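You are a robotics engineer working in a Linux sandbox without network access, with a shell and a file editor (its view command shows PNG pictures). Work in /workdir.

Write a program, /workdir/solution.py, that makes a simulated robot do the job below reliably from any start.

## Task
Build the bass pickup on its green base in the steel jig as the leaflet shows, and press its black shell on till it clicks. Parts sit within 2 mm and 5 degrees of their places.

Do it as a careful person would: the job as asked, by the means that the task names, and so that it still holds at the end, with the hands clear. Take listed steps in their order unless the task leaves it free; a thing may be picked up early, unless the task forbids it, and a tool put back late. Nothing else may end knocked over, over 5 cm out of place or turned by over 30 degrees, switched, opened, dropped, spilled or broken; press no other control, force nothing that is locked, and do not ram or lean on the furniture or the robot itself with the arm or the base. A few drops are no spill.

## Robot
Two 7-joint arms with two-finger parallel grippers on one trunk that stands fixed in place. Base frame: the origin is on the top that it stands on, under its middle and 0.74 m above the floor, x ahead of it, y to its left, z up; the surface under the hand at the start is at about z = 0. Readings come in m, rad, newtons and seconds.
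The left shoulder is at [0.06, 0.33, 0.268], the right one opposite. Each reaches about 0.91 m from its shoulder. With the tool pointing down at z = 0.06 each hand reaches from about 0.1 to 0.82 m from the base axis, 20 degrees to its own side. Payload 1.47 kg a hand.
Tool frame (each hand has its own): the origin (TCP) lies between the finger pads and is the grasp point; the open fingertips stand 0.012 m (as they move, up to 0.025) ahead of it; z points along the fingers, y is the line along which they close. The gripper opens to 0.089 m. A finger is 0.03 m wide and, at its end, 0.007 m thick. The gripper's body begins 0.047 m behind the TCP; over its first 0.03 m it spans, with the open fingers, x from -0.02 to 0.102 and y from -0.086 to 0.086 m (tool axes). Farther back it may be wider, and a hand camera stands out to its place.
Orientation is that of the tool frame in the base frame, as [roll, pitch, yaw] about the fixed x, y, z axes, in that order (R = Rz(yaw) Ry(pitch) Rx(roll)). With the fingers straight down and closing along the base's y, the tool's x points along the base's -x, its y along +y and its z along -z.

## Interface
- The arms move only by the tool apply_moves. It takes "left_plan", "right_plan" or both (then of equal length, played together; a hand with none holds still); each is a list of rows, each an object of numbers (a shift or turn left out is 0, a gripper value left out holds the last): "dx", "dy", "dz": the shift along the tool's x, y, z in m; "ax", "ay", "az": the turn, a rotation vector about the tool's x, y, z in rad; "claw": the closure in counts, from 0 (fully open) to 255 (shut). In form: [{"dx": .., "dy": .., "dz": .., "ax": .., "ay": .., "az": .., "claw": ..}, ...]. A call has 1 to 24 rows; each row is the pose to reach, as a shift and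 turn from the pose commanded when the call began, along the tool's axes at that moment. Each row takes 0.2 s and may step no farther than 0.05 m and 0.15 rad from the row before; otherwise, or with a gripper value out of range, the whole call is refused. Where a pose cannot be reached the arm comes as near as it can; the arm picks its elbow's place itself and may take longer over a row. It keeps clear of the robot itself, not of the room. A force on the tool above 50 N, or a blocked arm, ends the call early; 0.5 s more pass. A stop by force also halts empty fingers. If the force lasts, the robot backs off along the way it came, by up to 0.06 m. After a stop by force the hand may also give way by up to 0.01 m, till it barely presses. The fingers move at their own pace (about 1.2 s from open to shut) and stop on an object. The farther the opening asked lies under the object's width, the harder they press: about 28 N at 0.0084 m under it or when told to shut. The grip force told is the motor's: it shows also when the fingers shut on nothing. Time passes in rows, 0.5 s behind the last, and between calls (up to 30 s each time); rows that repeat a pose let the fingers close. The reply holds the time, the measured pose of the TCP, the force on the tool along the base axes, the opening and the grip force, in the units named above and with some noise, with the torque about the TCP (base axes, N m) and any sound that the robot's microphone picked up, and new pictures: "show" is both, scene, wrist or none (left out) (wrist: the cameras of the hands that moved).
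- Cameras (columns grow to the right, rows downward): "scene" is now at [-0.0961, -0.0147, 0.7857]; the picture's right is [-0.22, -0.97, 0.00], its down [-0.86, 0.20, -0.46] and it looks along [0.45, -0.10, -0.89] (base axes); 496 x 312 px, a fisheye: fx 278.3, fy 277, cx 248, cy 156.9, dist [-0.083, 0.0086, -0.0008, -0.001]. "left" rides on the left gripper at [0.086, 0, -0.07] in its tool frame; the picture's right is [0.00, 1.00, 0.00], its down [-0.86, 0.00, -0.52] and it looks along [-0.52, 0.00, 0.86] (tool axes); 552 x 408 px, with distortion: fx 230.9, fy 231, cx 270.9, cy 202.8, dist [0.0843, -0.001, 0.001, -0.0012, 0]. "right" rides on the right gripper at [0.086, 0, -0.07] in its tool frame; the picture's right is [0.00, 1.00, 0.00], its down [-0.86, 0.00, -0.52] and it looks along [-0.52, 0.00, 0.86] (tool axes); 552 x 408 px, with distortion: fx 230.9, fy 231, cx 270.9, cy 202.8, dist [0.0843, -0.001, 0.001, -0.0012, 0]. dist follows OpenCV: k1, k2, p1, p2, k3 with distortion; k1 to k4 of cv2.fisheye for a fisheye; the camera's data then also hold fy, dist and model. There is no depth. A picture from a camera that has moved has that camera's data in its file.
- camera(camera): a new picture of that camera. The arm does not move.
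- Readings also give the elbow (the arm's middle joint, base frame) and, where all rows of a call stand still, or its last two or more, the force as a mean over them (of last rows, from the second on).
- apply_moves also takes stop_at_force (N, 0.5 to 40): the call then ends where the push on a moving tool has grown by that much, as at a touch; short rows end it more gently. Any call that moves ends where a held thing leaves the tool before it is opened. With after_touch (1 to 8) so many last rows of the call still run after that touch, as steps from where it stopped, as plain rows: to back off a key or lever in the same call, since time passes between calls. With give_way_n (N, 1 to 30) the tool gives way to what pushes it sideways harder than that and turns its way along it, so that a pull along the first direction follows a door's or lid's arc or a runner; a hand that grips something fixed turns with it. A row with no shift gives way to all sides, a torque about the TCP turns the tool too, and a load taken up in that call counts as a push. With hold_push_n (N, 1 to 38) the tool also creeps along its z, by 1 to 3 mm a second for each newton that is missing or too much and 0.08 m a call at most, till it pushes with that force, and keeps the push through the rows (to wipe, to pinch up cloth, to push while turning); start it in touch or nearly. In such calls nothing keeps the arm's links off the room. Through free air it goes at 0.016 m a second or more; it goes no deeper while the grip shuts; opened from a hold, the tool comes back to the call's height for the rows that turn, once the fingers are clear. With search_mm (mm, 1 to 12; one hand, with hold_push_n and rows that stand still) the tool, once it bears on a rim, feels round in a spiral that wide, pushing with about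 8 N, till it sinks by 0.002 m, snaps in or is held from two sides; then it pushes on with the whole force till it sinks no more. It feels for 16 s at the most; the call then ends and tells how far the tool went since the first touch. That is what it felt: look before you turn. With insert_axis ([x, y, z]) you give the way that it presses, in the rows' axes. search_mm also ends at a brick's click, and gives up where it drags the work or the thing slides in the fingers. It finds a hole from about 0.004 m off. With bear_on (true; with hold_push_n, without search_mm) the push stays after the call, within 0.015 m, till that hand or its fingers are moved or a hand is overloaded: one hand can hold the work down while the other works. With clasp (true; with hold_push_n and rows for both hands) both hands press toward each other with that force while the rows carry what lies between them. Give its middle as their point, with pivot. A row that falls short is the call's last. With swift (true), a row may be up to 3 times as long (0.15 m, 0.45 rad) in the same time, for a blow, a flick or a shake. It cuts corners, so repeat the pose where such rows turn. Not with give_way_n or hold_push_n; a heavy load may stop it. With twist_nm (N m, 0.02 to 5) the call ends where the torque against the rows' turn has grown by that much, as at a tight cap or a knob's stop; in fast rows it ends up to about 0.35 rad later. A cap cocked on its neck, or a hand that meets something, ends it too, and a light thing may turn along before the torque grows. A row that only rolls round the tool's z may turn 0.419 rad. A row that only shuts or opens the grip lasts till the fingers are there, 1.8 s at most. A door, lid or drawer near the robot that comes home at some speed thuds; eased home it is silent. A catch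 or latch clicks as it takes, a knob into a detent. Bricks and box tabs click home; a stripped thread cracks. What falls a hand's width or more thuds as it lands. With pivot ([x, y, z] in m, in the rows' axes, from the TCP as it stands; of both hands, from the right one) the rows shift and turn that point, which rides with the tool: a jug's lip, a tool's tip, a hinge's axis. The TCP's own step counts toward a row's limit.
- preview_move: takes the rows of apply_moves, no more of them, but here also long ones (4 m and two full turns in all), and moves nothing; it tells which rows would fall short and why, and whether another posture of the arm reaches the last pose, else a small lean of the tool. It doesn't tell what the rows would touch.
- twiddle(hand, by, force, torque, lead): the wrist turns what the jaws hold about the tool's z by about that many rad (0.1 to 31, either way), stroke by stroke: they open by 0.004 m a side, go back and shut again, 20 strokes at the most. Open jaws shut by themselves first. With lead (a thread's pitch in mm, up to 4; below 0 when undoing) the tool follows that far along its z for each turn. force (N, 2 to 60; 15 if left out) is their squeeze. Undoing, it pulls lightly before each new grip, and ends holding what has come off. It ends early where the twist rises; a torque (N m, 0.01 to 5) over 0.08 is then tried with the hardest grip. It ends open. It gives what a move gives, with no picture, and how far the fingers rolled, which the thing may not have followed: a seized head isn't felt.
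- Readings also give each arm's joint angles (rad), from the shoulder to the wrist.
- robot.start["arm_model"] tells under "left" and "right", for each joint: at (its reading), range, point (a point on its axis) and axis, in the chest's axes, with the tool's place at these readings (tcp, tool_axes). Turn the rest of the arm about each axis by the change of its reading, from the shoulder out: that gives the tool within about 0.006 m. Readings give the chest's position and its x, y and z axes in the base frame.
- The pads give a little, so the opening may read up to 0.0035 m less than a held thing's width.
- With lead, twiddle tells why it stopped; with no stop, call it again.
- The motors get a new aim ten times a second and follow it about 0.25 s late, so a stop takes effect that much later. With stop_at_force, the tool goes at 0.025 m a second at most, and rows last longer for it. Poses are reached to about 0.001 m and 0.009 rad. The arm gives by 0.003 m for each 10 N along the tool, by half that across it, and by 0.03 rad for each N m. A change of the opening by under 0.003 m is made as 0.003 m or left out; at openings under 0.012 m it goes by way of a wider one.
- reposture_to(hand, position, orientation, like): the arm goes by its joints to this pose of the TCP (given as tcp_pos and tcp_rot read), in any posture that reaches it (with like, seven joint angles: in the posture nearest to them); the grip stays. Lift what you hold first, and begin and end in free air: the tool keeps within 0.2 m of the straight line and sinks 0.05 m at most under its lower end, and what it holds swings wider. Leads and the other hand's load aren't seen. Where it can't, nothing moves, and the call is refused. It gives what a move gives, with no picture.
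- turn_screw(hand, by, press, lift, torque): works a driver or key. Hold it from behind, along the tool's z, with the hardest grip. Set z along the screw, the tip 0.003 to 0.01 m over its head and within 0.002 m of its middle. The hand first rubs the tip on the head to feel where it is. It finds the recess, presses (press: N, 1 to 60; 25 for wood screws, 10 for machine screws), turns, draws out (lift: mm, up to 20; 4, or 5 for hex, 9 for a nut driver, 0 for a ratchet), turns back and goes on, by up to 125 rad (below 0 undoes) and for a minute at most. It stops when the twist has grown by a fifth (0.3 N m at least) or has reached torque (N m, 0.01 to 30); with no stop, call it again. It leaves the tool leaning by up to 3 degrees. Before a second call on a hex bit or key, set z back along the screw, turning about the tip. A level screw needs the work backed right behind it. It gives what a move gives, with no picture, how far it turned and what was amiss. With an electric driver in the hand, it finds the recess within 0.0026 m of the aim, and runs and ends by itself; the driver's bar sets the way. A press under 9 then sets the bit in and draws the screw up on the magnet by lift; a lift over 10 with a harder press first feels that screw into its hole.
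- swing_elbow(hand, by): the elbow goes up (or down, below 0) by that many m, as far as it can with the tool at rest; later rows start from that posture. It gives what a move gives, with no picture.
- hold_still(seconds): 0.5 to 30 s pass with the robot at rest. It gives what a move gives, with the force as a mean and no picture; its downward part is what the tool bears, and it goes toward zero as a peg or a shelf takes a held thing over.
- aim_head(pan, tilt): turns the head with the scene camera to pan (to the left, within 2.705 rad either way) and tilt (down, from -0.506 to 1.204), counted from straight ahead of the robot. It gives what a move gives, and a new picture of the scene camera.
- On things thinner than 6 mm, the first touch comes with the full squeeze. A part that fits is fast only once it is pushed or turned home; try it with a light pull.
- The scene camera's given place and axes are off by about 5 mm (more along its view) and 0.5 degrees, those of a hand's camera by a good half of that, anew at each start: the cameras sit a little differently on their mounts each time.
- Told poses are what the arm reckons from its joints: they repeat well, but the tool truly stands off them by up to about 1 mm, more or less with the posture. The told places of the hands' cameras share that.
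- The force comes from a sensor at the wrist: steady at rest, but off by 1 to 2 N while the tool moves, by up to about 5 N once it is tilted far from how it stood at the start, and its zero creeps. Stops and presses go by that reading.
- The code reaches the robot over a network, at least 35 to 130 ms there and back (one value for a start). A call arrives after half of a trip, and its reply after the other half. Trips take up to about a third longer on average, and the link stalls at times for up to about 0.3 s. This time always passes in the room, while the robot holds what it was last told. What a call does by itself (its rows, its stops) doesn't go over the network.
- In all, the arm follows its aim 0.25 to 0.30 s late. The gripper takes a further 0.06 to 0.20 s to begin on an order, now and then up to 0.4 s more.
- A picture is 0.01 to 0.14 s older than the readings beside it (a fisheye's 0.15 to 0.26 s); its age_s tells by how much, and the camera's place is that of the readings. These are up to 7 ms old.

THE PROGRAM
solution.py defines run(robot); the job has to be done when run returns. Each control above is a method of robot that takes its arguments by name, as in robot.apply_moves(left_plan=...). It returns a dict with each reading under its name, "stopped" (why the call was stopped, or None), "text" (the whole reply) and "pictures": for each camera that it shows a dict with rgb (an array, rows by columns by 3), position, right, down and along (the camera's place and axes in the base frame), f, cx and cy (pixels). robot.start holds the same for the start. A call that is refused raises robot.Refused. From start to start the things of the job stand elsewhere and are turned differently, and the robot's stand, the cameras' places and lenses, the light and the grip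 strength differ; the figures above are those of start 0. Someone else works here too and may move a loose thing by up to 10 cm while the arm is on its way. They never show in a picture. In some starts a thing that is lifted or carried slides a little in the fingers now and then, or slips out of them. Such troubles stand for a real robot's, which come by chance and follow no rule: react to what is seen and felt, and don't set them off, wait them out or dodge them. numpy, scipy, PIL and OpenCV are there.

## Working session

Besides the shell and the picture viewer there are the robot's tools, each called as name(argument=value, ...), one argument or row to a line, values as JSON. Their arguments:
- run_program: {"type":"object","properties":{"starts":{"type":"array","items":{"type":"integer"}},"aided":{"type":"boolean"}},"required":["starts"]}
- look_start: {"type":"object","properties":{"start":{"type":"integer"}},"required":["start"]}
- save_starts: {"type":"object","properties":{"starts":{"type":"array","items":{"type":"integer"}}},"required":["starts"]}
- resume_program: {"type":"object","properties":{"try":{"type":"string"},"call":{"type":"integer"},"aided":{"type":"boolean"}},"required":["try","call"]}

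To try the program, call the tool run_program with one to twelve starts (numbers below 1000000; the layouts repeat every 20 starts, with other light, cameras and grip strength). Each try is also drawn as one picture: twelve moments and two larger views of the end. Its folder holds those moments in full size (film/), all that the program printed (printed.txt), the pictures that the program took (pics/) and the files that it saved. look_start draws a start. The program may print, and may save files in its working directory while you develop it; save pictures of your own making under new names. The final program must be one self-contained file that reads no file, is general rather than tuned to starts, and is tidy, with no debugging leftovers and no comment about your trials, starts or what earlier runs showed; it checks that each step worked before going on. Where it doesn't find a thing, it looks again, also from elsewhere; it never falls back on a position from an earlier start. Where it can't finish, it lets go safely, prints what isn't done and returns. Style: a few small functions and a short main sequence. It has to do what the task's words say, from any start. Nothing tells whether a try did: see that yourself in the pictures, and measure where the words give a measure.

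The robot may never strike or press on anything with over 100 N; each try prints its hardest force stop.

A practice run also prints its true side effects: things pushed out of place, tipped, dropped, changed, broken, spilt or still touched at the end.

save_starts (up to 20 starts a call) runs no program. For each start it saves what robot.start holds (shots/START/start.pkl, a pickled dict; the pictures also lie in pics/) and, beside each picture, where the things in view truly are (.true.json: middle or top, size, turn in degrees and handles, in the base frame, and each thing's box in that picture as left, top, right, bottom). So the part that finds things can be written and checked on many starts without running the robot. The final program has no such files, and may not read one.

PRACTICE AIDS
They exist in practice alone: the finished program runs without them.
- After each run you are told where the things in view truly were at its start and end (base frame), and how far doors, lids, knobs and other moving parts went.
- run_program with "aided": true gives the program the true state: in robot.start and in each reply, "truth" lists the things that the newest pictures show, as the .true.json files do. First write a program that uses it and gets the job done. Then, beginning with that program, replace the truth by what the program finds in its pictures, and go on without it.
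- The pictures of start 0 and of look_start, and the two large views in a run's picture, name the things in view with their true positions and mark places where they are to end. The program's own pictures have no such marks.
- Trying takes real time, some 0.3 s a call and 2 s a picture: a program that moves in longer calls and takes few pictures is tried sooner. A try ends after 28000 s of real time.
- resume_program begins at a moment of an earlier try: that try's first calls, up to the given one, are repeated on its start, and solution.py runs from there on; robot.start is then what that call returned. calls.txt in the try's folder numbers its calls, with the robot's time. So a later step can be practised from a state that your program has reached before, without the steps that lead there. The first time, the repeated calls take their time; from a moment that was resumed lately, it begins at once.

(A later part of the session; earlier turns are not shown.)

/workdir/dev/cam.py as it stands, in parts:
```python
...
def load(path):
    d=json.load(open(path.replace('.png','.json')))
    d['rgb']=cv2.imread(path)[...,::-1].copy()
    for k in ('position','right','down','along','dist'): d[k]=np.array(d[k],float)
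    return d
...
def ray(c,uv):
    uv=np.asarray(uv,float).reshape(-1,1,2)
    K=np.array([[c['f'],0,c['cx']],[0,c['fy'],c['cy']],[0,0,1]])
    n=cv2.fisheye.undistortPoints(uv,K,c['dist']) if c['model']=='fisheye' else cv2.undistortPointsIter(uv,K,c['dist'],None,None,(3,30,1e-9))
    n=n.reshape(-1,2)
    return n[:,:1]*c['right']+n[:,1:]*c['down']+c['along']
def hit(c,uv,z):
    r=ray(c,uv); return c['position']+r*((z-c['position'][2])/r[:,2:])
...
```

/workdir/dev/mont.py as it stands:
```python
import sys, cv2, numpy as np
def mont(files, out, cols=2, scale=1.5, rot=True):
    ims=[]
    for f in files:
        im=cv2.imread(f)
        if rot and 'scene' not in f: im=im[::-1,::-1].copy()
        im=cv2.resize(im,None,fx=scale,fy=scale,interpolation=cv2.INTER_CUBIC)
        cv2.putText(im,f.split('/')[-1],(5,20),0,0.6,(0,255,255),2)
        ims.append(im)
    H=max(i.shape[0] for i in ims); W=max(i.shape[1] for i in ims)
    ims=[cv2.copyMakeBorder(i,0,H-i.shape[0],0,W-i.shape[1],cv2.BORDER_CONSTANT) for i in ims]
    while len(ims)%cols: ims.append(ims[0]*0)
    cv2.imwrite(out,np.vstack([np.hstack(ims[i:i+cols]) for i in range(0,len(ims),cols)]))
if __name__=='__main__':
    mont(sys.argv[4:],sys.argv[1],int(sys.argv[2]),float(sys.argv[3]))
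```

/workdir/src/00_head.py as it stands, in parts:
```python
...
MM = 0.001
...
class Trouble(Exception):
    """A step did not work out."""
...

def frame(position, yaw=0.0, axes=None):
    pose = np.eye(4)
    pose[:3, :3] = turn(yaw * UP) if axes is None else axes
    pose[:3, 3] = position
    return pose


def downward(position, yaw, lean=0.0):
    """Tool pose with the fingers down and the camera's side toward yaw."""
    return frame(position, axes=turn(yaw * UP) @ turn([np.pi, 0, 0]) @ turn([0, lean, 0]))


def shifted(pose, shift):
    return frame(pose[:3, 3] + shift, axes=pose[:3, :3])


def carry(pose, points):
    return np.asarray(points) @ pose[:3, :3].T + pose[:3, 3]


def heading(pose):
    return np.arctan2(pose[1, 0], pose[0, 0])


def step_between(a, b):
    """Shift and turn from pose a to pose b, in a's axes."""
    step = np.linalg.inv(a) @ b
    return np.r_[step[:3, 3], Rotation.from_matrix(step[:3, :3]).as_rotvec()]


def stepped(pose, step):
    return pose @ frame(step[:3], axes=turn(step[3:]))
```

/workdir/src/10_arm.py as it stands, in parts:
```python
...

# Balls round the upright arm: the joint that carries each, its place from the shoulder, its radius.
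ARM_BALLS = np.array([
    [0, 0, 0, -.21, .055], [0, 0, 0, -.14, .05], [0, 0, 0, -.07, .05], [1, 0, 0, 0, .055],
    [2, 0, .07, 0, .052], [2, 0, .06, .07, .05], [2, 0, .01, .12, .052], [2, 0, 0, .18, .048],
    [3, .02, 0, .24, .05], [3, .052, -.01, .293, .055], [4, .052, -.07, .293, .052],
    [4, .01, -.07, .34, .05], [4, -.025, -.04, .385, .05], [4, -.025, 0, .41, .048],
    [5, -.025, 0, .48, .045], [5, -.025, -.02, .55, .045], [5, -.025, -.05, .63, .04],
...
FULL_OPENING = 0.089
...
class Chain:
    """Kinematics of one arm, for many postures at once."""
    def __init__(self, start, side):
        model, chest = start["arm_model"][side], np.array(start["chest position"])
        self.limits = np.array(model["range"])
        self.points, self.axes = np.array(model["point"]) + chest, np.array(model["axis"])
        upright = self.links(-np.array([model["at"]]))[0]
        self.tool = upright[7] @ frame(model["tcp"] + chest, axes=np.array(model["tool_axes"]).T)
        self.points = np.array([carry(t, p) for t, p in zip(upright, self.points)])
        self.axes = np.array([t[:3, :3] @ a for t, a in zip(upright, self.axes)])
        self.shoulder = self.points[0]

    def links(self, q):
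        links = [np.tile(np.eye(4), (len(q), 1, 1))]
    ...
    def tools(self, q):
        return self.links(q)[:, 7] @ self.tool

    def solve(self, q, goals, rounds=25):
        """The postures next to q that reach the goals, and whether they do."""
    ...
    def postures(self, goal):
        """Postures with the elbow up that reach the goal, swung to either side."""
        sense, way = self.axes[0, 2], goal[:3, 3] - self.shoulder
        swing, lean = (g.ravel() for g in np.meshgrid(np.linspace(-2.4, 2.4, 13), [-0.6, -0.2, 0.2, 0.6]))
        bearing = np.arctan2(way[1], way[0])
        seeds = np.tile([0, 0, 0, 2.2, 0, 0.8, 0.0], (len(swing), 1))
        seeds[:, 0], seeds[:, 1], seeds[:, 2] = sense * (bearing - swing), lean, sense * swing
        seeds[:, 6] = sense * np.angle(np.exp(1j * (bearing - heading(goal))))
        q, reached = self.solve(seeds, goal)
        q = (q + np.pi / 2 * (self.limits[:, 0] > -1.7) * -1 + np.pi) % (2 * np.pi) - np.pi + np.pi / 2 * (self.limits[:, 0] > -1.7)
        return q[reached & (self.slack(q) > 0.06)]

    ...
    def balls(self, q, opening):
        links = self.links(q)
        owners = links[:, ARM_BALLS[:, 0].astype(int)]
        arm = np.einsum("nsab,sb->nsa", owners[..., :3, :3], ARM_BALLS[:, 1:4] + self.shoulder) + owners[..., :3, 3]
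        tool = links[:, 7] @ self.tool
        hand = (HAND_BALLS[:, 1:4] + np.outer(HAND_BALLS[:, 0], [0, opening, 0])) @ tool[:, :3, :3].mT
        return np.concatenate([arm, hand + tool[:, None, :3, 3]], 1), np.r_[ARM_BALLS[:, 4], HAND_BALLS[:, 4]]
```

View /workdir/tmp/a.png

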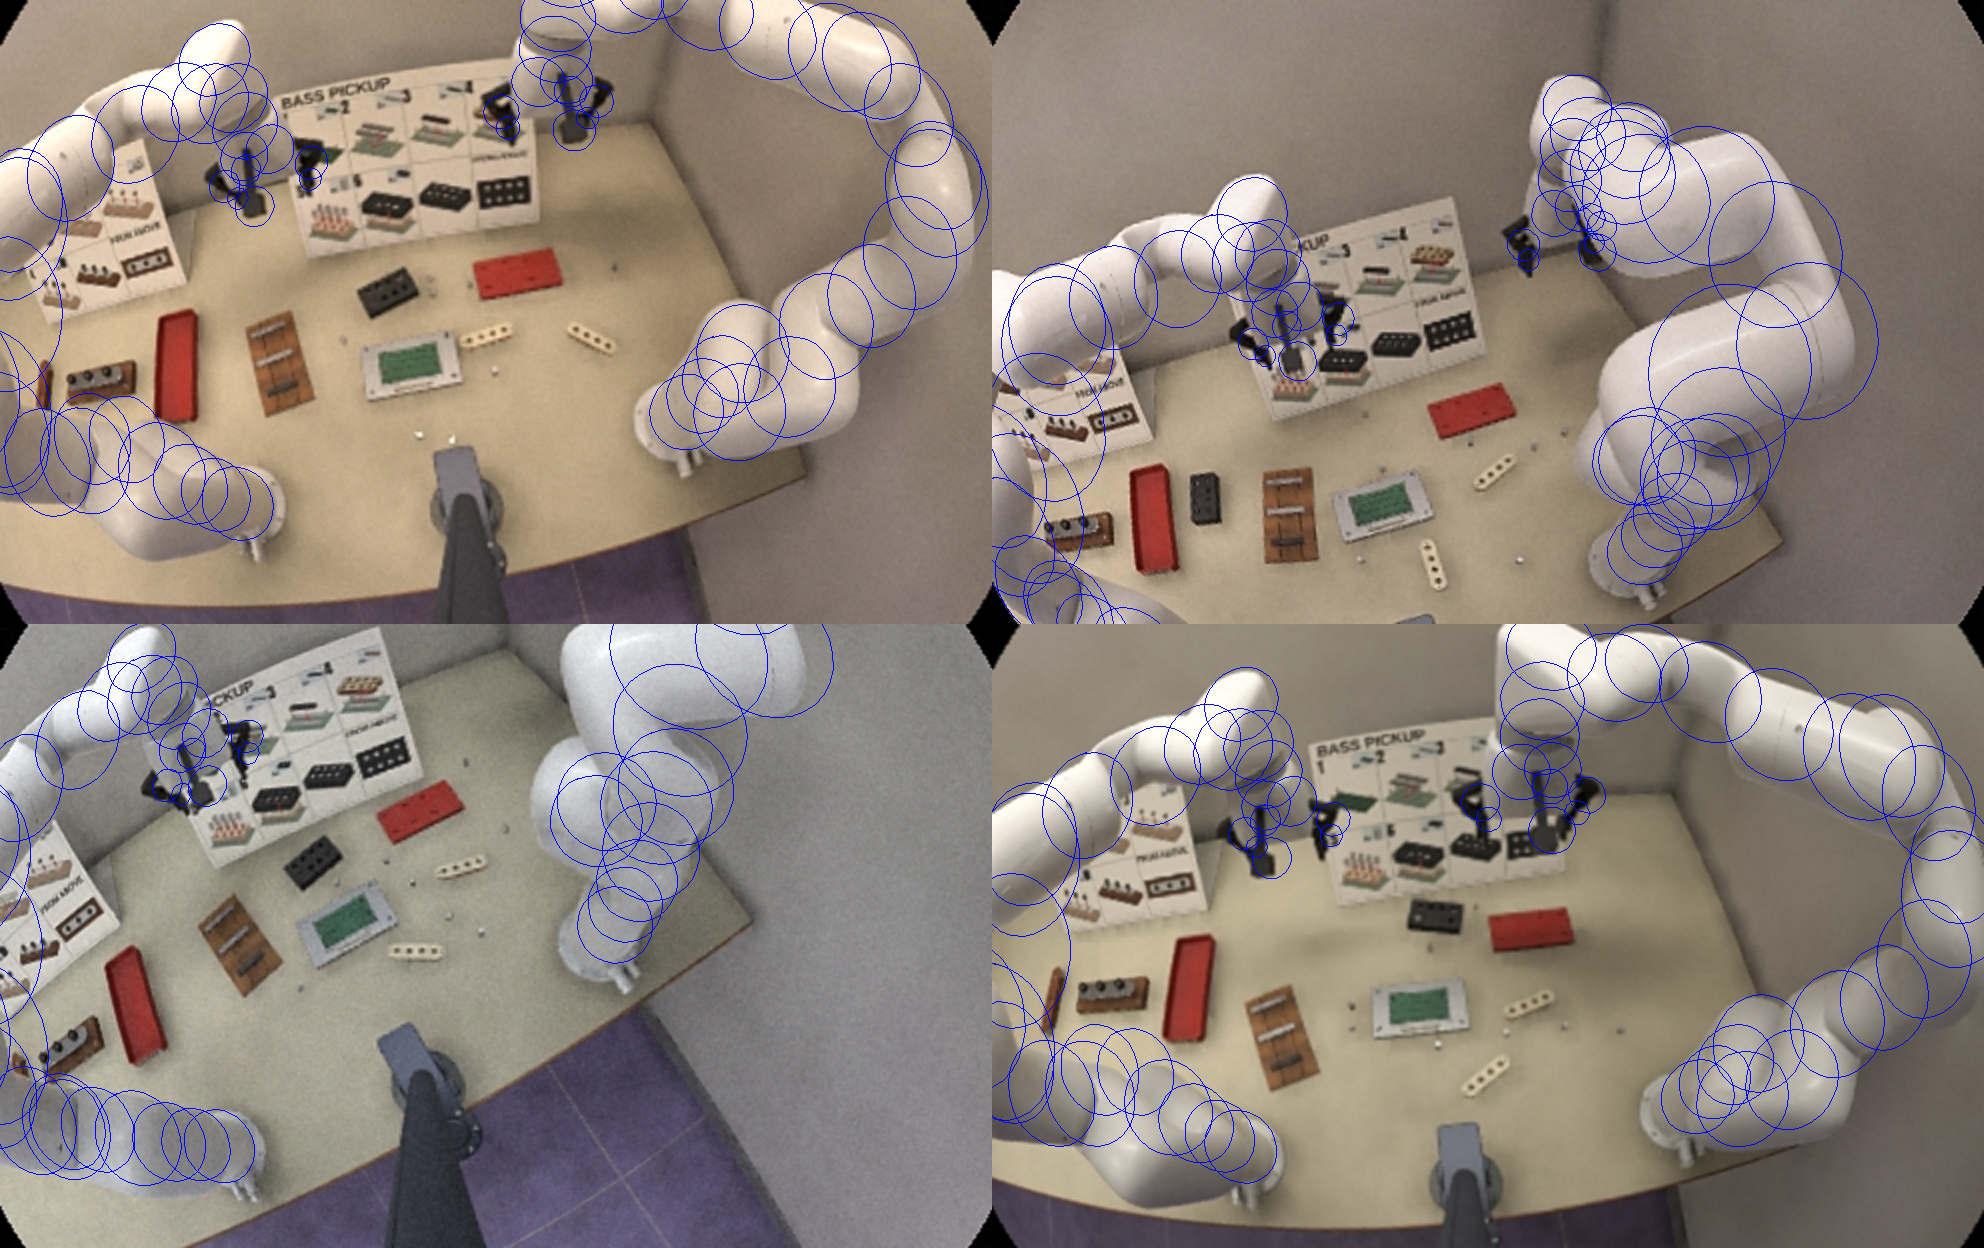

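```bash
cd /workdir; python3 - <<'EOF'
s=open('src/10_arm.py').read()
s=s.replace("[2, 0, .07, 0, .052], [2, 0, .06, .07, .05], [2, 0, .01, .12, .052]","[2, 0, .078, 0, .052], [2, 0, .07, .09, .05], [2, 0, .005, .11, .052]")
s=s.replace("[4, .052, -.07, .293, .052],\n    [4, .01, -.07, .34, .05], [4, -.025, -.04, .385, .05], [4, -.025, 0, .41, .048]","[4, .052, -.068, .293, .05],\n    [4, .015, -.066, .335, .048], [4, -.025, -.058, .385, .05], [4, -.025, 0, .40, .05]")
s=s.replace("# Balls round the upright arm:","# Balls round the upright right arm:")
s=s.replace("        self.shoulder = self.points[0]\n","        self.shoulder = self.points[0]\n        self.arm_balls = ARM_BALLS[:, 1:4] * [1, 1 if side == \"right\" else -1, 1] + self.shoulder\n")
s=s.replace("ARM_BALLS[:, 1:4] + self.shoulder) + owners","self.arm_balls) + owners")
s=s.replace("        q = (q + np.pi / 2 * (self.limits[:, 0] > -1.7) * -1 + np.pi) % (2 * np.pi) - np.pi + np.pi / 2 * (self.limits[:, 0] > -1.7)\n","        middle = self.limits.mean(1)\n        q = middle + wrapped(q - middle)\n")
s=s.replace("sense * np.angle(np.exp(1j * (bearing - heading(goal))))","sense * wrapped(bearing - heading(goal))")
open('src/10_arm.py','w').write(s)
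s=open('src/00_head.py').read()
s=s.replace("def frame(","def wrapped(angle):\n    return (angle + np.pi) % (2 * np.pi) - np.pi\n\n\ndef frame(")
open('src/00_head.py','w').write(s)
EOF
cat > src/20_hand.py <<'EOF'
class Room:
    """What the arms must keep off: the head's post, the side wall and the leaflets."""

    POST = np.array([[0, 0, z, .035] for z in np.arange(0, .3, .04)]
                    + [[-.1 * f, 0, .3 + .48 * f, .04] for f in np.linspace(0, 1, 12)])

    def __init__(self, wall, leaflets):
        self.wall, self.leaflets = wall, leaflets

    def distance(self, points):
        gaps = [points[..., 1] - self.wall, ball_gap(points, self.POST[:, :3], self.POST[:, 3])]
        for foot in self.leaflets:
            depth, side, height = np.moveaxis(carry(np.linalg.inv(foot), points), -1, 0)
            outside = np.stack([0.454 * height - 0.891 * depth, np.abs(side) - 0.21, height - 0.265])
            gaps.append(np.linalg.norm(np.maximum(outside, 0), axis=0) + np.minimum(outside.max(0), 0))
        return np.min(gaps, 0)


def ball_gap(points, centres, radii):
    return (np.linalg.norm(points[..., None, :] - centres, axis=-1) - radii).min(-1)


class Hand:
    """One arm with its gripper and camera."""

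    def __init__(self, robot, side):
        self.robot, self.side, self.chain = robot, side, Chain(robot.start, side)
        self.room = self.other = None
        self.read(robot.start)
        self.aim = self.pose

    def read(self, reply):
        side = self.side
        self.pose = frame(reply[side + "_tcp_pos"], axes=Rotation.from_euler("xyz", reply[side + "_tcp_rot"]).as_matrix())
        self.joints = np.array(reply[side + "_joint angles"])
        self.opening, self.force = reply[side + "_width"], np.array(reply[side + "_ft_force"])
        self.reply = reply

    def clearance(self, q, opening):
        """The least gap between this arm and anything tall, for each posture."""
        centres, radii = self.chain.balls(q, opening)
        others, other_radii = self.other.chain.balls(self.other.joints[None], self.other.opening)
        gaps = np.minimum(self.room.distance(centres), ball_gap(centres, others[0], other_radii) - 0.01)
        wrist = len(ARM_BALLS) - 4
        gaps[:, wrist:] = np.minimum(gaps[:, wrist:], ball_gap(centres[:, wrist:], centres[:, None, :7], radii[:7]))
        return (gaps - radii)[:, 4:].min(1)

    def options(self, goal, opening, below=None):
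        """Postures for the goal, the best first, with their costs; below is a pose to go on to."""
        q = self.chain.postures(goal)
        if not len(q):
            return q, np.zeros(0), np.zeros(0)
        gap, slack = self.clearance(q, opening), self.chain.slack(q)
        if below is not None:
            lower, reached = self.chain.solve(q, below, 6)
            gap = np.where(reached, np.minimum(gap, self.clearance(lower, opening)), -1)
            slack = np.minimum(slack, self.chain.slack(lower))
        cost = (100 * np.maximum(0.04 - gap, 0) + 8 * np.maximum(0.25 - slack, 0) + np.abs(q[:, 4])
                + 0.1 * np.abs(q[:, 2]) + 0.15 * np.abs(q - self.joints)[:, :3].max(1))
        order = [i for i in np.argsort(cost) if slack[i] > 0.04 and gap[i] > -0.005]
        return q[order], cost[order], gap[order]

    def route(self, goal, posture, via):
        """Postures along straight lines through via to the goal."""
        corners = np.array([self.pose[:3, 3], *via, goal[:3, 3]])
        along = np.r_[0, np.cumsum(np.linalg.norm(np.diff(corners, axis=0), axis=1) + 1e-6)]
        share = np.linspace(0, 1, 25)
        q = self.joints + np.outer(share, posture - self.joints)
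        poses = self.chain.tools(q)
        poses[:, :3, 3] = np.transpose([np.interp(share * along[-1], along, c) for c in corners.T])
        q, reached = self.chain.solve(q, poses, 6)
        return q if reached.all() and self.chain.slack(q).min() > 0.02 else None

    def legs(self, route, opening):
        """The fewest stops on a route between which the joints can go straight, and the gap kept."""
        places = self.chain.tools(route)[:, :3, 3]
        for count in (1, 2, 3, 4, 6, 12):
            stops = np.arange(0, len(route), (len(route) - 1) // count)
            q = np.transpose([np.interp(np.arange(len(route)), stops, joint) for joint in route[stops].T])
            stray = self.chain.tools(q)[:, :3, 3] - places
            gap = self.clearance(q, opening).min()
            if stray[:, 2].min() > -0.005 and np.abs(stray).max() < 0.08 and gap > self.clearance(route, opening).min() - 0.01:
                break
        return route[stops[1:]], gap

    def travel(self, goal, below=None):
        """Go through free air to the goal, in a posture and on a way that keep clear of the room."""
        postures, _, gaps = self.options(goal, self.opening, below)
        here = self.clearance(self.joints[None], self.opening)[0]
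        middle = (self.pose[:3, 3] + goal[:3, 3]) / 2
        detours = [[], *([middle + way] for way in ([-.08, 0, 0], [.08, 0, 0], [0, 0, .08], [.16, 0, .04], [-.12, 0, .1]))]
        best = None
        for via in detours:
            for posture, end in list(zip(postures, gaps))[:16:2]:
                route = self.route(goal, posture, via)
                if route is not None:
                    stops, gap = self.legs(route, self.opening)
                    if gap > min(0.02, here - 0.003, end - 0.003):
                        return self.follow(stops, goal)
                    if best is None or gap > best[1]:
                        best = stops, gap
        if best is None or best[1] < min(0.003, here - 0.003):
            raise Trouble(f"the {self.side} hand has no free way to {goal[:3, 3].round(3)}")
        self.follow(best[0], goal)

    def follow(self, stops, goal):
        for posture, pose in zip(stops, [*self.chain.tools(stops)[:-1], goal]):
            try:
                self.read(self.robot.reposture_to(
                    hand=self.side, position=pose[:3, 3].tolist(), like=posture.tolist(),
                    orientation=Rotation.from_matrix(pose[:3, :3]).as_euler("xyz").tolist()))
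            except self.robot.Refused as refusal:
                raise Trouble(f"the {self.side} arm cannot go on: {refusal}")
            self.aim = self.pose if self.reply["stopped"] else pose
            if self.reply["stopped"]:
                raise Trouble(self.reply["stopped"])

    def move(self, goal, pace=0.02, opening=None, rest=0, **manner):
        """Go straight to a near pose, pace metres a row; tells why the move was stopped, if it was."""
        step = step_between(self.aim, goal)
        count = int(min(24 - rest, 1 + max(np.linalg.norm(step[:3]) / pace, np.linalg.norm(step[3:]) / 0.12)))
        shares = [*np.linspace(0, 1, count + 1)[1:], *[1] * rest]
        rows = [dict(zip(("dx", "dy", "dz", "ax", "ay", "az"), (step * share).tolist())) for share in shares]
        if opening is not None:
            rows = [dict(row, claw=255 * (1 - opening / FULL_OPENING)) for row in rows]
        self.read(self.robot.apply_moves(**{self.side + "_plan": rows}, **manner))
        self.aim = self.pose if self.reply["stopped"] else goal
        return self.reply["stopped"]


EOF
cat > dev/ex3.py <<'EOF'
def run(robot):
    np.set_printoptions(precision=3,suppress=True,linewidth=150)
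    L,R=Hand(robot,'left'),Hand(robot,'right'); L.other,R.other=R,L
    L.room=R.room=Room(-0.53,[frame([0.475,-0.015,0],np.radians(-3))])
    def T(h,p,yaw,lean=0,pic=True):
        t=h.reply['t']
        try: h.travel(downward(p,yaw,lean))
        except Trouble as e: print('TROUBLE',e); return
        print(h.side,p,yaw,lean,'dt',round(h.reply['t']-t,1),h.joints,(step_between(h.aim,h.pose)*1000).round(1),h.clearance(h.joints[None],h.opening))
        if pic: robot.camera(camera=h.side)
    T(R,[0.38,-0.33,0.2],2.0)
    T(L,[0.3,0.04,0.15],2.6)
    for yaw in (np.pi,2.2,np.pi/2,0.8,0,-0.8,-np.pi/2):
        T(L,[0.241,0.04,0.075],yaw)
        T(L,np.array([0.241,0.04,0.075])-0.04*np.array([np.cos(yaw),np.sin(yaw),0]),yaw)
    T(L,[0.25,0.04,0.2],0,-0.6)
    T(L,[0.2,0.15,0.3],0.7,-0.9)
    T(L,[0.2,0.15,0.1],0.7,-0.5)
    T(L,[0.3,0.1,0.1],1.0)
    rng=np.random.default_rng(0); home=L.aim
    for size in (10,3,1,0.4):
        E=[]
        for i in range(8):
            L.move(shifted(home,rng.uniform(-1,1,3)*size*MM))
            e=step_between(L.aim,L.pose)*1000; E.append(e)
        print(size); print(np.round(E,1).T)
    for pace in (0.01,0.002):
      E=[]
      for i in range(6):
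        L.move(shifted(home,[0,0,0.02])); L.move(home,pace=pace); E.append(step_between(L.aim,L.pose)*1000)
      print('down',pace); print(np.round(E,1).T)
    E=[]
    for i in range(4):
        L.move(home); E.append(step_between(L.aim,L.pose)*1000)
    print('null'); print(np.round(E,1).T)
    for yaw in (0,1.2,2.6,-1.4):
        T(L,np.array([0.263,-0.085,0.045])-0.02*np.array([np.cos(yaw),np.sin(yaw),0]),yaw)
    T(L,[0.3,0.0,0.08],2.6,pic=False)
    for yaw in (3.1,1.7,-1.4):
        T(L,np.array([0.374,0.057,0.07])-0.02*np.array([np.cos(yaw),np.sin(yaw),0]),yaw)
EOF
cat src/00_head.py src/10_arm.py src/20_hand.py dev/ex3.py > solution.py
```

```text
(no output)
```

run_program(
  starts=[0],
)

```text
start 0: the program ran to its end; ended at 137 s after 117 calls; force stops 0; side effects: none; picture: runs/005_start0/film.png
truly, at the start (base frame, m): ferrite bar middle [0.239, 0.249, 0.018], turned -79.0 degrees; keeper bar middle [0.293, 0.259, 0.018], turned -79.0 degrees; keeper bar middle [0.347, 0.269, 0.018], turned -79.0 degrees; pickup coil middle [0.263, -0.085, 0.006], turned 97.0 degrees; pickup coil middle [0.223, -0.245, 0.006], turned 47.0 degrees; pole piece middle [0.361, -0.078, 0.008], turned -6.0 degrees; pole piece middle [0.358, -0.017, 0.008], turned 5.0 degrees; pole piece middle [0.305, 0.14, 0.008], turned 64.0 degrees; pole piece middle [0.387, -0.016, 0.008], turned 164.0 degrees; pole piece middle [0.343, -0.327, 0.008], turned 2.0 degrees; pickup shell middle [0.374, 0.057, 0.011], turned 108.0 degrees; pole stand middle [0.366, -0.16, 0.006], turned -90.0 degrees; leaflet middle [0.571, -0.02, 0.133], turned -93.0 degrees; ribbed board middle [0.293, 0.259, 0.007], turned -79.0 degrees; pickup base middle [0.241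, 0.04, 0.023], turned -90.0 degrees; scrap tray middle [0.316, 0.46, 0.014], turned -90.0 degrees
truly, at the end (base frame, m): ferrite bar middle [0.239, 0.249, 0.018], turned -79.0 degrees; keeper bar middle [0.293, 0.259, 0.018], turned -79.0 degrees; keeper bar middle [0.347, 0.269, 0.018], turned -79.0 degrees; pickup coil middle [0.263, -0.085, 0.006], turned 97.0 degrees; pickup coil middle [0.223, -0.245, 0.006], turned 47.0 degrees; pole piece middle [0.358, -0.017, 0.008], turned 5.0 degrees; pole piece middle [0.305, 0.14, 0.008], turned 64.0 degrees; pole piece middle [0.387, -0.016, 0.008], turned 164.0 degrees; pole piece middle [0.343, -0.327, 0.008], turned 2.0 degrees; pickup shell middle [0.374, 0.057, 0.011], turned 108.0 degrees; pickup base middle [0.241, 0.04, 0.023], turned -90.0 degrees; ribbed board middle [0.293, 0.259, 0.007], turned -79.0 degrees; leaflet middle [0.571, -0.02, 0.133], turned -93.0 degrees; pole stand middle [0.366, -0.16, 0.006], turned -90.0 degrees; scrap tray middle [0.316, 0.46, 0.014], turned -90.0 degrees
  1.6 -0.4 -0.4  1.6 -0.4]
 [-2.  -2.  -2.  -2.  -0.  -2.  -0.  -2. ]
 [ 0.  -0.   0.   0.   2.  -0.  -0.  -0. ]]
3
[[ 0.5  0.1  0.3  0.6 -0.3  0.7  0.7 -0.2]
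 [ 0.2  0.3  0.4  0.7 -0.1 -0.   0.2  0.4]
 [ 0.4  0.5  0.6  0.6  0.8  0.1  0.6  0. ]
 [-0.4 -0.4 -0.4 -0.4 -0.4 -0.4 -0.4 -0.4]
 [-2.  -2.  -2.  -2.  -2.  -2.  -2.  -2. ]
 [-0.  -0.   2.  -0.  -0.  -0.  -0.  -0. ]]
1
[[ 0.4  0.3 -0.1  0.3  0.6  0.2  0.   0.7]
 [ 0.  -0.3  0.4 -0.5  0.1  0.  -0.  -0.2]
 [-0.2  0.5  0.2  0.7  0.8  0.7  0.2  0.3]
 [-0.4 -0.4 -0.4 -0.4 -0.4 -0.4 -0.4 -0.4]
 [-2.  -2.  -2.  -2.  -2.  -2.  -2.  -2. ]
 [-0.  -0.   2.  -0.  -0.  -0.  -0.  -0. ]]
0.4
[[ 0.3  0.5  0.3  0.5  0.4 -0.3  0.5  0.4]
 [ 0.2  0.1 -0.3  0.1  0.2  0.1 -0.   0. ]
 [ 0.7  1.   0.9  0.8  0.8  0.8  0.   0.8]
 [-0.4 -0.4 -0.4 -0.4 -0.4 -0.4 -0.4 -0.4]
 [-2.  -2.  -2.  -2.  -2.  -2.  -2.  -2. ]
 [-0.  -0.  -0.  -0.  -0.  -0.  -0.  -0. ]]
down 0.01
[[ 0.4  0.1  0.1  0.4  0.4  0.4]
 [-0.1  0.3 -0.4  0.1  0.1 -0.3]
 [ 0.5  0.8  0.9  0.7  0.4  0.8]
 [ 1.6  1.6  1.6  1.6  1.6  2.6]
 [-2.  -2.  -2.  -2.  -1.  -2. ]
 [ 0.   0.   0.   0.   0.   0. ]]
down 0.002
[[ 0.2  0.2  0.3 -0.2  0.   0.4]
 [ 0.6  0.2  0.4  0.1  0.2  0.4]
 [ 0.8  0.1  0.5  0.1  0.6  0.8]
 [-0.6 -0.6 -0.6 -0.6 -0.6 -0.6]
 [-1.  -1.  -1.  -1.  -1.  -1. ]
 [-0.  -0.  -0.  -0.  -0.  -0. ]]
null
[[ 0.3  0.3  0.3  0.3]
 [ 0.5  0.5  0.5  0.5]
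 [ 0.7  0.7  0.7  0.7]
 [-0.6 -0.6 -0.6 -0.6]
 [-1.  -1.  -1.  -1. ]
 [-0.  -0.  -0.  -0. ]]
left [ 0.243 -0.085  0.045] 0 0 dt 2.3 [ 1.154  0.26   0.002  2.307 -0.002  0.574  1.157] [ 0.7 -0.8 -0.4  1.6 -0.  -2. ] [0.124]
left [ 0.256 -0.104  0.045] 1.2 0 dt 3.1 [ 1.147  0.318 -0.002  2.22   0.     0.606  2.347] [ 0.7  0.1 -0.2  0.6  2.  -2. ] [0.104]
left [ 0.28  -0.095  0.045] 2.6 0 dt 6.3 [ 1.044  0.326  0.049  2.206 -0.021  0.609 -2.578] [-0.3 -0.2 -0.3  3.6  2.   1. ] [0.1]
left [ 0.26  -0.065  0.045] -1.4 0 dt 3.5 [ 1.173  0.234 -0.068  2.349  0.026  0.555 -0.316] [ 0.1  0.3 -0.1  3.6  2.  -0. ] [0.135]
left [0.3, 0.0, 0.08] 2.6 0 dt 3.7 [ 0.808  0.052  0.134  2.459 -0.017  0.632 -2.726] [ 0.2  0.3  0.1 -3.6  0.  -0. ] [0.16]
left [0.394 0.056 0.07 ] 3.1 0 dt 1.1 [ 0.679  0.143  0.007  2.379 -0.002  0.621 -2.496] [-0.4  0.4 -0.3  0.6 -0.  -0. ] [0.097]
left [0.377 0.037 0.07 ] 1.7 0 dt 6.4 [ 0.752  0.14  -0.005  2.382 -0.002  0.618  2.449] [ 0.3 -0.1  0.  -1.6  0.  -2. ] [0.063]
left [0.371 0.077 0.07 ] -1.4 0 dt 4.4 [ 0.494  0.059  0.19   2.491 -0.028  0.595 -0.695] [ 0.1  0.   0.1  1.6 -3.   0. ] [0.071]
```

```bash
cd /workdir; head -22 runs/005_start0/printed.txt | cut -c1-170; ls runs/005_start0/pics | grep png | tr '\n' ' '; F=$(ls runs/005_start0/pics/*.png | sed -n '20,22p;25p;26p;29p'); python3 dev/mont.py tmp/a.png 3 1.1 $F
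```

```text
right [0.38, -0.33, 0.2] 2.0 0 dt 2.0 [ 0.009 -0.49  -0.01   2.587 -0.007  1.045 -1.995] [-0.  -0.7  0.2  0.4 -0.  -1. ] [0.081]
left [0.3, 0.04, 0.15] 2.6 0 dt 3.4 [ 0.911 -0.202 -0.03   2.498 -0.01   0.846 -2.796] [ 0.3 -0.2  0.4 -1.6 -0.   1. ] [0.183]
left [0.241, 0.04, 0.075] 3.141592653589793 0 dt 1.7 [ 0.915 -0.138  0.103  2.698  0.023  0.578 -2.145] [ 0.4  0.1  0.   1.6 -4.   1.6] [0.101]
left [0.281 0.04  0.075] 3.141592653589793 0 dt 1.1 [ 0.867 -0.065  0.052  2.618  0.007  0.585 -2.231] [-0.5  0.2 -0.1  1.6 -2.   3.6] [0.141]
left [0.241, 0.04, 0.075] 2.2 0 dt 2.0 [ 1.962 -0.227 -0.995  2.683 -0.33   0.611 -2.833] [-0.1  0.2  0.4  3.6  0.   3. ] [0.133]
left [0.265 0.008 0.075] 2.2 0 dt 1.5 [ 2.468 -0.099 -1.478  2.553 -0.175  0.604 -2.95 ] [-0.5  0.4  0.   1.6 -2.  -1. ] [0.158]
left [0.241, 0.04, 0.075] 1.5707963267948966 0 dt 7.1 [ 1.021 -0.134 -0.007  2.695 -0.005  0.578  2.588] [-0.5  0.2 -0.3 -3.6 -2.  -0.2] [0.125]
left [0.241 0.    0.075] 1.5707963267948966 0 dt 1.1 [ 1.038 -0.03   0.033  2.576 -0.002  0.593  2.642] [-0.1 -0.3 -0.5 -3.6 -0.   1.8] [0.12]
left [0.241, 0.04, 0.075] 0.8 0 dt 1.8 [ 1.03  -0.133 -0.016  2.693 -0.01   0.583  1.822] [-0.3 -0.   0.3 -0.6  4.   1. ] [0.145]
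left [0.213 0.011 0.075] 0.8 0 dt 1.1 [ 1.073 -0.096  0.054  2.651  0.002  0.586  1.927] [-0.4 -0.3 -0.2 -0.6  5.  -1. ] [0.115]
left [0.241, 0.04, 0.075] 0 0 dt 1.9 [ 1.061 -0.133 -0.049  2.695 -0.012  0.579  1.021] [ 0.  -0.1  0.4 -0.4 -0.   2. ] [0.146]
left [0.201 0.04  0.075] 0 0 dt 1.0 [ 1.1   -0.201  0.021  2.761  0.003  0.579  1.117] [-0.4 -0.3 -0.1  0.6  3.   2. ] [0.118]
left [0.241, 0.04, 0.075] -0.8 0 dt 2.0 [ 1.033 -0.131 -0.023  2.69   0.     0.585  0.208] [ 0.3 -0.1  0.  -1.6 -3.   3. ] [0.139]
left [0.213 0.069 0.075] -0.8 0 dt 1.0 [ 1.04  -0.269  0.     2.822  0.002  0.588  0.236] [ 0.1  0.3 -0.2 -1.6 -2.   3. ] [0.113]
left [0.241, 0.04, 0.075] -1.5707963267948966 0 dt 1.9 [ 1.005 -0.133  0.01   2.693 -0.005  0.583 -0.552] [ 0.1  0.1  0.1  3.6 -3.   0.2] [0.125]
left [0.241 0.08  0.075] -1.5707963267948966 0 dt 1.0 [ 0.967 -0.248 -0.024  2.806 -0.017  0.581 -0.609] [-0.3  0.  -0.1  3.6 -2.  -3.8] [0.138]
left [0.25, 0.04, 0.2] 0 -0.6 dt 2.7 [ 2.278 -0.435 -1.428  2.203  0.049  1.379  0.929] [ 0.4 -0.3 -0.4 -0.5 -1.   1.6] [0.174]
left [0.2, 0.15, 0.3] 0.7 -0.9 dt 3.5 [ 1.41  -1.159 -0.916  2.587  0.084  1.454  1.604] [ 0.1 -0.3 -0.3 -3.9  1.  -1.9] [0.098]
left [0.2, 0.15, 0.1] 0.7 -0.5 dt 1.6 [ 1.173 -0.677 -0.773  2.967  0.03   0.867  1.237] [-0.2  0.2  0.5  6.6 -4.   1.8] [0.094]
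left [0.3, 0.1, 0.1] 1.0 0 dt 1.8 [ 0.74  -0.237  0.026  2.702  0.01   0.679  1.756] [-0.   0.5  0.1  1.6 -0.  -0. ] [0.154]
10
[[-0.5 -0.4 -0.   0.3  0.1 -0.2 -0.3  0.1]
000_left.png 000_right.png 000_scene.png 002_right.png 004_left.png 007_left.png 009_left.png 011_left.png 013_left.png 016_left.png 018_left.png 020_left.png 022_left.png 025_left.png 027_left.png 029_left.png 031_left.png 034_left.png 036_left.png 038_left.png 043_left.png 045_left.png 047_left.png 121_left.png 124_left.png 127_left.png 129_left.png 133_left.png 136_left.png 138_left.png 
```

View /workdir/tmp/a.png

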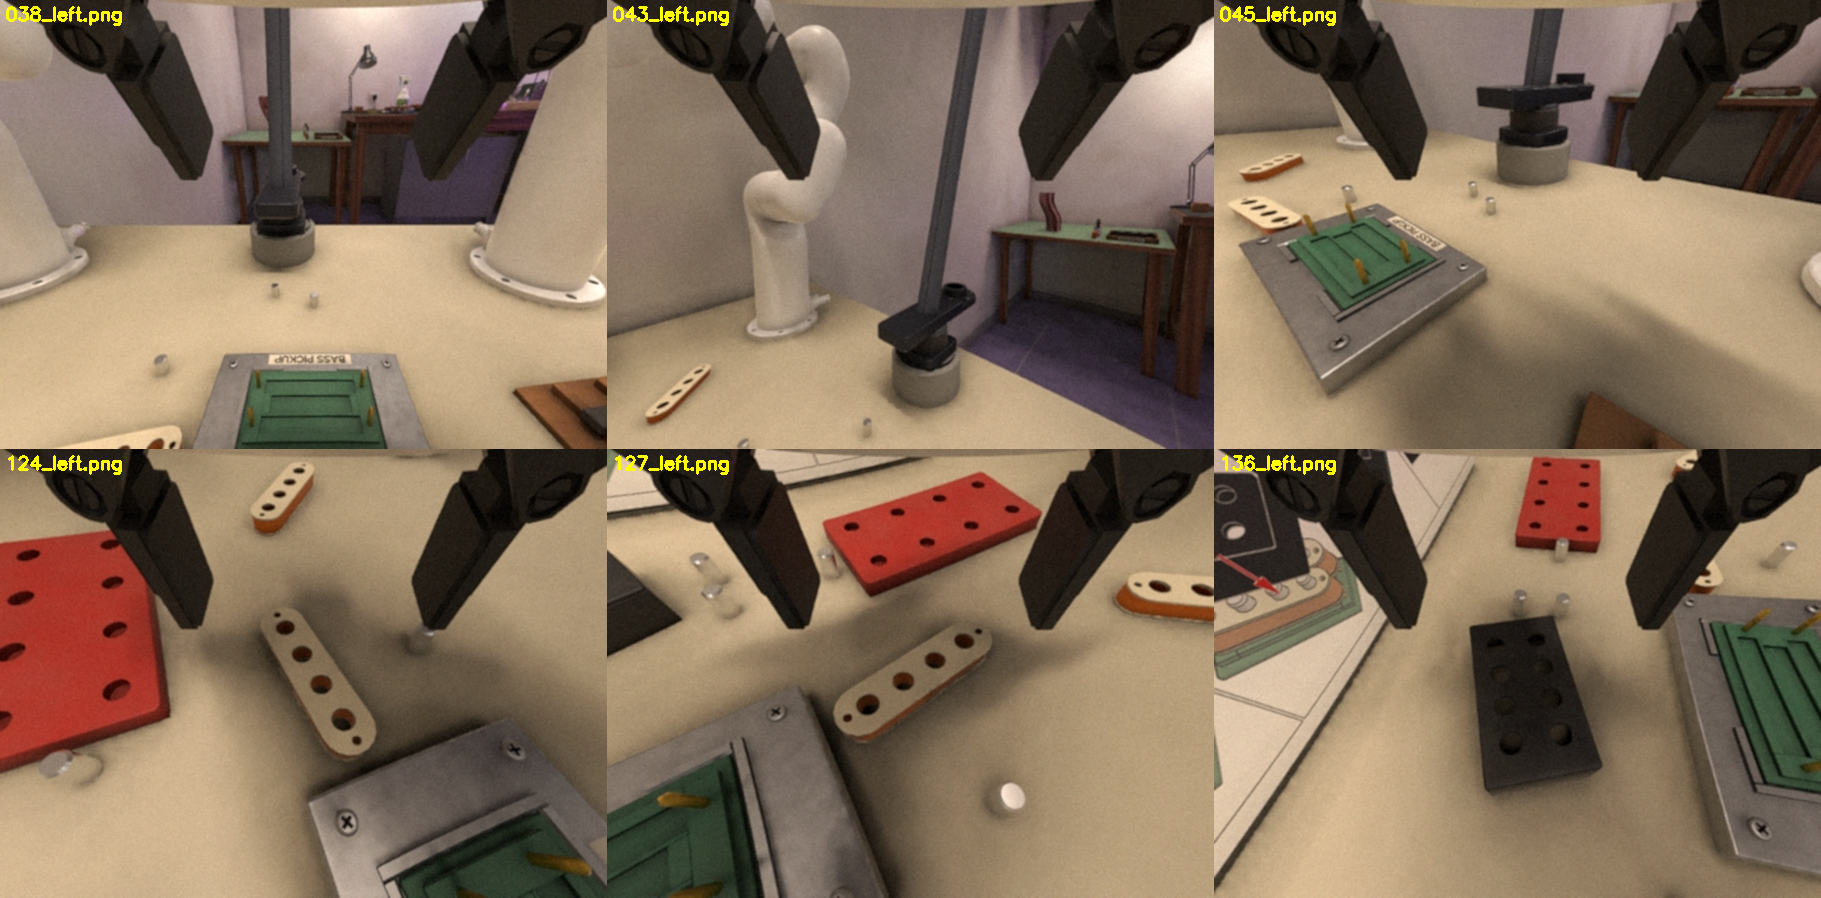

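```bash
cd /workdir; python3 - <<'EOF'
import sys; sys.path.insert(0,'/workdir/dev')
from cam import *
np.set_printoptions(precision=3,suppress=True,linewidth=150)
C=[load(f'/workdir/runs/005_start0/pics/0{i}_left.png') for i in (38,43,45)]
def px(i,p): return [551-(p[0]-607*i)/1.1, 407-p[1]/1.1]
def tri(obs):
    A=np.zeros((3,3));b=np.zeros(3)
    for i,p in obs:
        r=ray(C[i],[px(i,p)])[0]; r/=np.linalg.norm(r); M=np.eye(3)-np.outer(r,r); A+=M; b+=M@C[i]['position']
    return np.linalg.solve(A,b)
print('plate front R',tri([(0,(257,205)),(1,(879,324)),(2,(1478,88))]))
print('plate front L',tri([(0,(303,207)),(1,(915,333)),(2,(1510,89))]))
print('plate front L low',tri([(0,(303,219)),(1,(914,350)),(2,(1510,108))]))
print('plate back L',tri([(1,(975,297)),(2,(1592,86))]))
print('post foot',tri([(0,(279,185)),(1,(929,310)),(2,(1540,85))]))
print('cyl top',tri([(0,(283,232)),(1,(926,362)),(2,(1533,143))]))
for i,p in ((0,(279,10)),(1,(970,10)),(2,(1548,10))):
    r=ray(C[i],[px(i,p)])[0]; o=C[i]['position']; t=-(o[:2]@r[:2])/(r[:2]@r[:2]); print(o+t*r)
print(hit(C[0],[px(0,(283,268)),px(0,(251,252)),px(0,(315,252))],0))
import pickle
for s in range(0,20,3):
    d=pickle.load(open(f'/workdir/shots/{s}/start.pkl','rb')); print(d['head pan, tilt'],d['pictures']['scene']['position'])
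EOF
```

```text
plate front R [ 0.072 -0.021  0.105]
plate front L [0.071 0.032 0.106]
plate front L low [0.073 0.033 0.09 ]
plate back L [-0.088  0.033  0.105]
post foot [-0.009 -0.     0.105]
cyl top [0.009 0.005 0.038]
[-0.001  0.008  0.301]
[-0.025  0.044  0.488]
[-0.007  0.01   0.174]
[[ 0.053  0.003  0.   ]
 [ 0.008 -0.052  0.   ]
 [ 0.008  0.051  0.   ]]
[-0.225, 1.089] [-0.096 -0.015  0.786]
[-0.33, 1.201] [-0.106 -0.019  0.779]
[-0.543, 1.201] [-0.111 -0.029  0.779]
[0.028, 1.127] [-0.097  0.002  0.783]
[0.478, 1.201] [-0.109  0.026  0.779]
[-0.342, 1.201] [-0.106 -0.019  0.779]
[0.044, 1.016] [-0.09   0.003  0.791]
```

```bash
cd /workdir; cat > src/30_view.py <<'EOF'
# ---------------------------------------------------------------- pictures

LIGHT, GREEN, WARM = range(3)


class View:
    """A picture and its camera; mount is the correction to the camera's told pose."""

    def __init__(self, picture, mount=np.zeros(6)):
        self.rgb, self.lens = picture["rgb"], picture
        self.told = frame(picture["position"], axes=np.transpose([picture[k] for k in ("right", "down", "along")]))
        self.camera = stepped(self.told, mount)
        red, green, blue = np.moveaxis(cv2.GaussianBlur(self.rgb.astype(np.float32), (0, 0), 0.7), -1, 0)
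        total = red + green + blue + 30
        self.tones = np.dstack([total / np.median(total), 3 * (2 * green - red - blue) / total, 3 * (red - blue) / total])

    def pixels(self, points):
        """Where points, given in the camera's axes, fall in the picture; far outside if unseen."""
        x, y, z = np.moveaxis(points, -1, 0)
        k = self.lens["dist"]
        if self.lens["model"] == "fisheye":
            radius = np.hypot(x, y) + 1e-9
            angle = np.arctan2(radius, z)
            scale = angle * np.polyval([*k[3::-1], 1], angle ** 2) / radius
            u, v = x * scale, y * scale
        else:
            x, y = x / np.maximum(z, 1e-3), y / np.maximum(z, 1e-3)
            r2 = np.minimum(x * x + y * y, 4)
            scale = np.polyval([k[4], k[1], k[0], 1], r2)
            u = x * scale + 2 * k[2] * x * y + k[3] * (r2 + 2 * x * x)
            v = y * scale + 2 * k[3] * x * y + k[2] * (r2 + 2 * y * y)
        return np.stack([self.lens["f"] * u + self.lens["cx"], self.lens["fy"] * v + self.lens["cy"]], -1)

    def project(self, points):
        return self.pixels(carry(np.linalg.inv(self.camera), points))

    def sample(self, image, pixels):
        pixels = np.clip(pixels, -9, 9999).astype(np.float32)
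        return cv2.remap(image, pixels[..., 0], pixels[..., 1], cv2.INTER_CUBIC, borderValue=[np.nan] * 3)


class Outline:
    """Points on a thing's edges. Each has a way along its edge and a way across it, the tone that
    rises that way (or falls, sign -1, or either, 0) and a side from which alone it is seen."""

    def __init__(self):
        self.points, self.along, self.across, self.seen_from = (np.zeros((0, 3)) for _ in range(4))
        self.tone, self.sign = np.zeros(0, int), np.zeros(0)

    def add(self, points, along, across, tone, sign, seen_from=(0, 0, 0)):
        for name, value in zip(("points", "along", "across", "seen_from"), (points, along, across, seen_from)):
            setattr(self, name, np.r_[getattr(self, name), np.broadcast_to(value, np.shape(points))])
        self.tone, self.sign = np.r_[self.tone, [tone] * len(points)], np.r_[self.sign, [sign] * len(points)]
        return self

    def line(self, a, b, across, *looks):
        a, b = np.array(a) * MM, np.array(b) * MM
        length = np.linalg.norm(b - a)
        return self.add(np.linspace(a, b, 2 + int(length / (1.5 * MM))), (b - a) / length, across, *looks)

    def arc(self, centre, radius, *looks, span=(0, 2 * np.pi)):
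        angles = np.linspace(*span, int(max(12, radius * (span[1] - span[0]))), endpoint=False)
        outward = np.c_[np.cos(angles), np.sin(angles), 0 * angles]
        return self.add((centre + radius * outward) * MM, np.cross(UP, outward), outward, *looks)


def find_edges(view, outline, pose, reach):
    """For an outline at a pose in the camera's axes: where its edges are seen within reach pixels,
    the picture's direction across each, and how strong each is."""
    at, ahead, beside = (view.pixels(carry(pose, outline.points + 0.2 * MM * way))
                         for way in (0, outline.along, outline.across))
    normal = (ahead - at) @ [[0, 1], [-1, 0]]
    normal *= np.sign(np.sum(normal * (beside - at), 1, keepdims=True)) / (np.linalg.norm(normal, axis=1, keepdims=True) + 1e-9)
    offsets = np.arange(-reach - 1, reach + 1.01, 0.25)
    index = np.arange(len(at))
    profile = view.sample(view.tones, at[:, None] + offsets[:, None] * normal[:, None])[index, :, outline.tone]
    slope = np.nan_to_num(profile[:, 6:] - profile[:, :-6])
    slope = np.where(outline.sign[:, None] == 0, np.abs(slope), slope * outline.sign[:, None])
    peak = 1 + np.argmax(slope[:, 1:-1] * np.exp(-0.5 * (offsets[4:-4] / reach) ** 2), 1)
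    near = np.clip(peak[:, None] + np.arange(-3, 4), 0, slope.shape[1] - 1)
    curve, tilt, strength = np.polyfit(np.arange(-3, 4) * 0.25, slope[index[:, None], near].T, 2)
    nudge = -tilt / (2 * np.minimum(curve, -1e-9))
    facing = np.sum((np.linalg.inv(pose)[:3, 3] - outline.points) * outline.seen_from, 1) >= 0
    strength = np.where(facing & (np.abs(nudge) < 0.8) & ~np.isnan(profile).any(1), strength, 0)
    return at + (offsets[peak + 3] + np.clip(nudge, -1, 1))[:, None] * normal, normal, strength


def fit(outline, views, poses_of, spread, reaches=(5, 3, 2, 1.5)):
    """Fit numbers, a priori 0 +- spread, so that the outline lies on its edges in all views.
    poses_of(numbers) gives its pose in each camera's axes. Also tells the share of edges met."""
    numbers = np.zeros(len(spread))
    for reach in reaches:
        found = [find_edges(view, outline, pose, reach) for view, pose in zip(views, poses_of(numbers * spread))]
        trust = np.clip(np.concatenate([strength for _, _, strength in found]) / 0.08 - 0.3, 0, 1)

        def misses(trial):
            return np.concatenate([np.sum((view.pixels(carry(pose, outline.points)) - at) * normal, 1)
                                   for view, pose, (at, normal, _) in zip(views, poses_of(trial * spread), found)])

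        miss = misses(numbers)
        rates = np.transpose([misses(numbers + 0.01 * unit) - miss for unit in np.eye(len(spread))]) / 0.01
        change = np.zeros(len(spread))
        for scale in reach * np.array([1, 0.6, 0.4, 0.3, 0.25]):
            weight = trust / (1 + ((miss + rates @ change) / scale) ** 2) ** 2
            change = -np.linalg.solve(rates.T * weight @ rates + np.eye(len(spread)), rates.T @ (weight * miss) + numbers)
        numbers = numbers + change
    return numbers * spread, np.mean(trust * (np.abs(miss + rates @ change) < 0.8))


EOF
cat > dev/lib.py <<'EOF'
import sys,glob,pickle,json
sys.path.insert(0,'/workdir/dev')
import cam
from cam import load
import numpy as np, cv2
np.set_printoptions(precision=3,suppress=True,linewidth=170)
for f in sorted(glob.glob('/workdir/src/*.py')): exec(open(f).read())
def overlay(view, outline, pose, S=4, pad=25, reach=1.5):
    at=view.pixels(carry(pose,outline.points)); e,n,st=find_edges(view,outline,pose,reach)
    x0,y0=np.maximum(at.min(0)-pad,0).astype(int); x1,y1=np.minimum(at.max(0)+pad,view.rgb.shape[1::-1]).astype(int)
    im=cv2.resize((255*(view.rgb[y0:y1,x0:x1]/255.)**0.7).astype(np.uint8),None,fx=S,fy=S,interpolation=cv2.INTER_CUBIC)
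    for a,b,s in zip(at,e,st):
        cv2.circle(im,tuple(np.round(((a-[x0,y0])+.5)*S-.5).astype(int)),1,(255,0,0) if s>0.04 else (0,0,255),-1)
    return im[::-1,::-1].copy()
def tile(ims,out,cols=3):
    H=max(i.shape[0] for i in ims); W=max(i.shape[1] for i in ims)
    ims=[cv2.copyMakeBorder(np.ascontiguousarray(i),0,H-i.shape[0],0,W-i.shape[1],cv2.BORDER_CONSTANT) for i in ims]
    while len(ims)%cols: ims.append(ims[0]*0)
    cv2.imwrite(out,np.vstack([np.hstack(ims[i:i+cols]) for i in range(0,len(ims),cols)])[...,::-1])
def topv(view,pose,hx,hy,z,res,gam=0.7):
    X,Y=np.meshgrid(np.arange(-hx,hx,res),np.arange(hy,-hy,-res))
    uv=view.project(carry(pose,np.stack([X,Y,0*X+z],-1)*MM)).astype(np.float32)
    return (255*(cv2.remap(view.rgb,uv[...,0],uv[...,1],cv2.INTER_CUBIC)/255.)**gam).astype(np.uint8)
EOF
cat > dev/geo1.py <<'EOF'
from lib import *
# coil first: it has the cleanest features
def coil(pitch=19,r=5.3,pin=39,rp=2,L=87,W=23,z=12):
    o=Outline()
    for i in (-1.5,-.5,.5,1.5): o.arc([i*pitch,0,z],r,LIGHT,1)
    for s in (-1,1): o.arc([s*pin,0,z],rp,LIGHT,1)
    return o
fs=['005_start0/pics/%03d_left.png'%i for i in (121,124,127,129)]+['003_start0/pics/%03d_left.png'%i for i in (29,17,15)]
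V=[View(load('/workdir/runs/'+f)) for f in fs]
P0=frame([0.263,-0.085,0],np.radians(97))
tile([topv(v,P0,55,20,12,0.16) for v in V],'/workdir/tmp/a.png',2)
EOF
cd dev; python3 geo1.py
```

```text
(no output)
```

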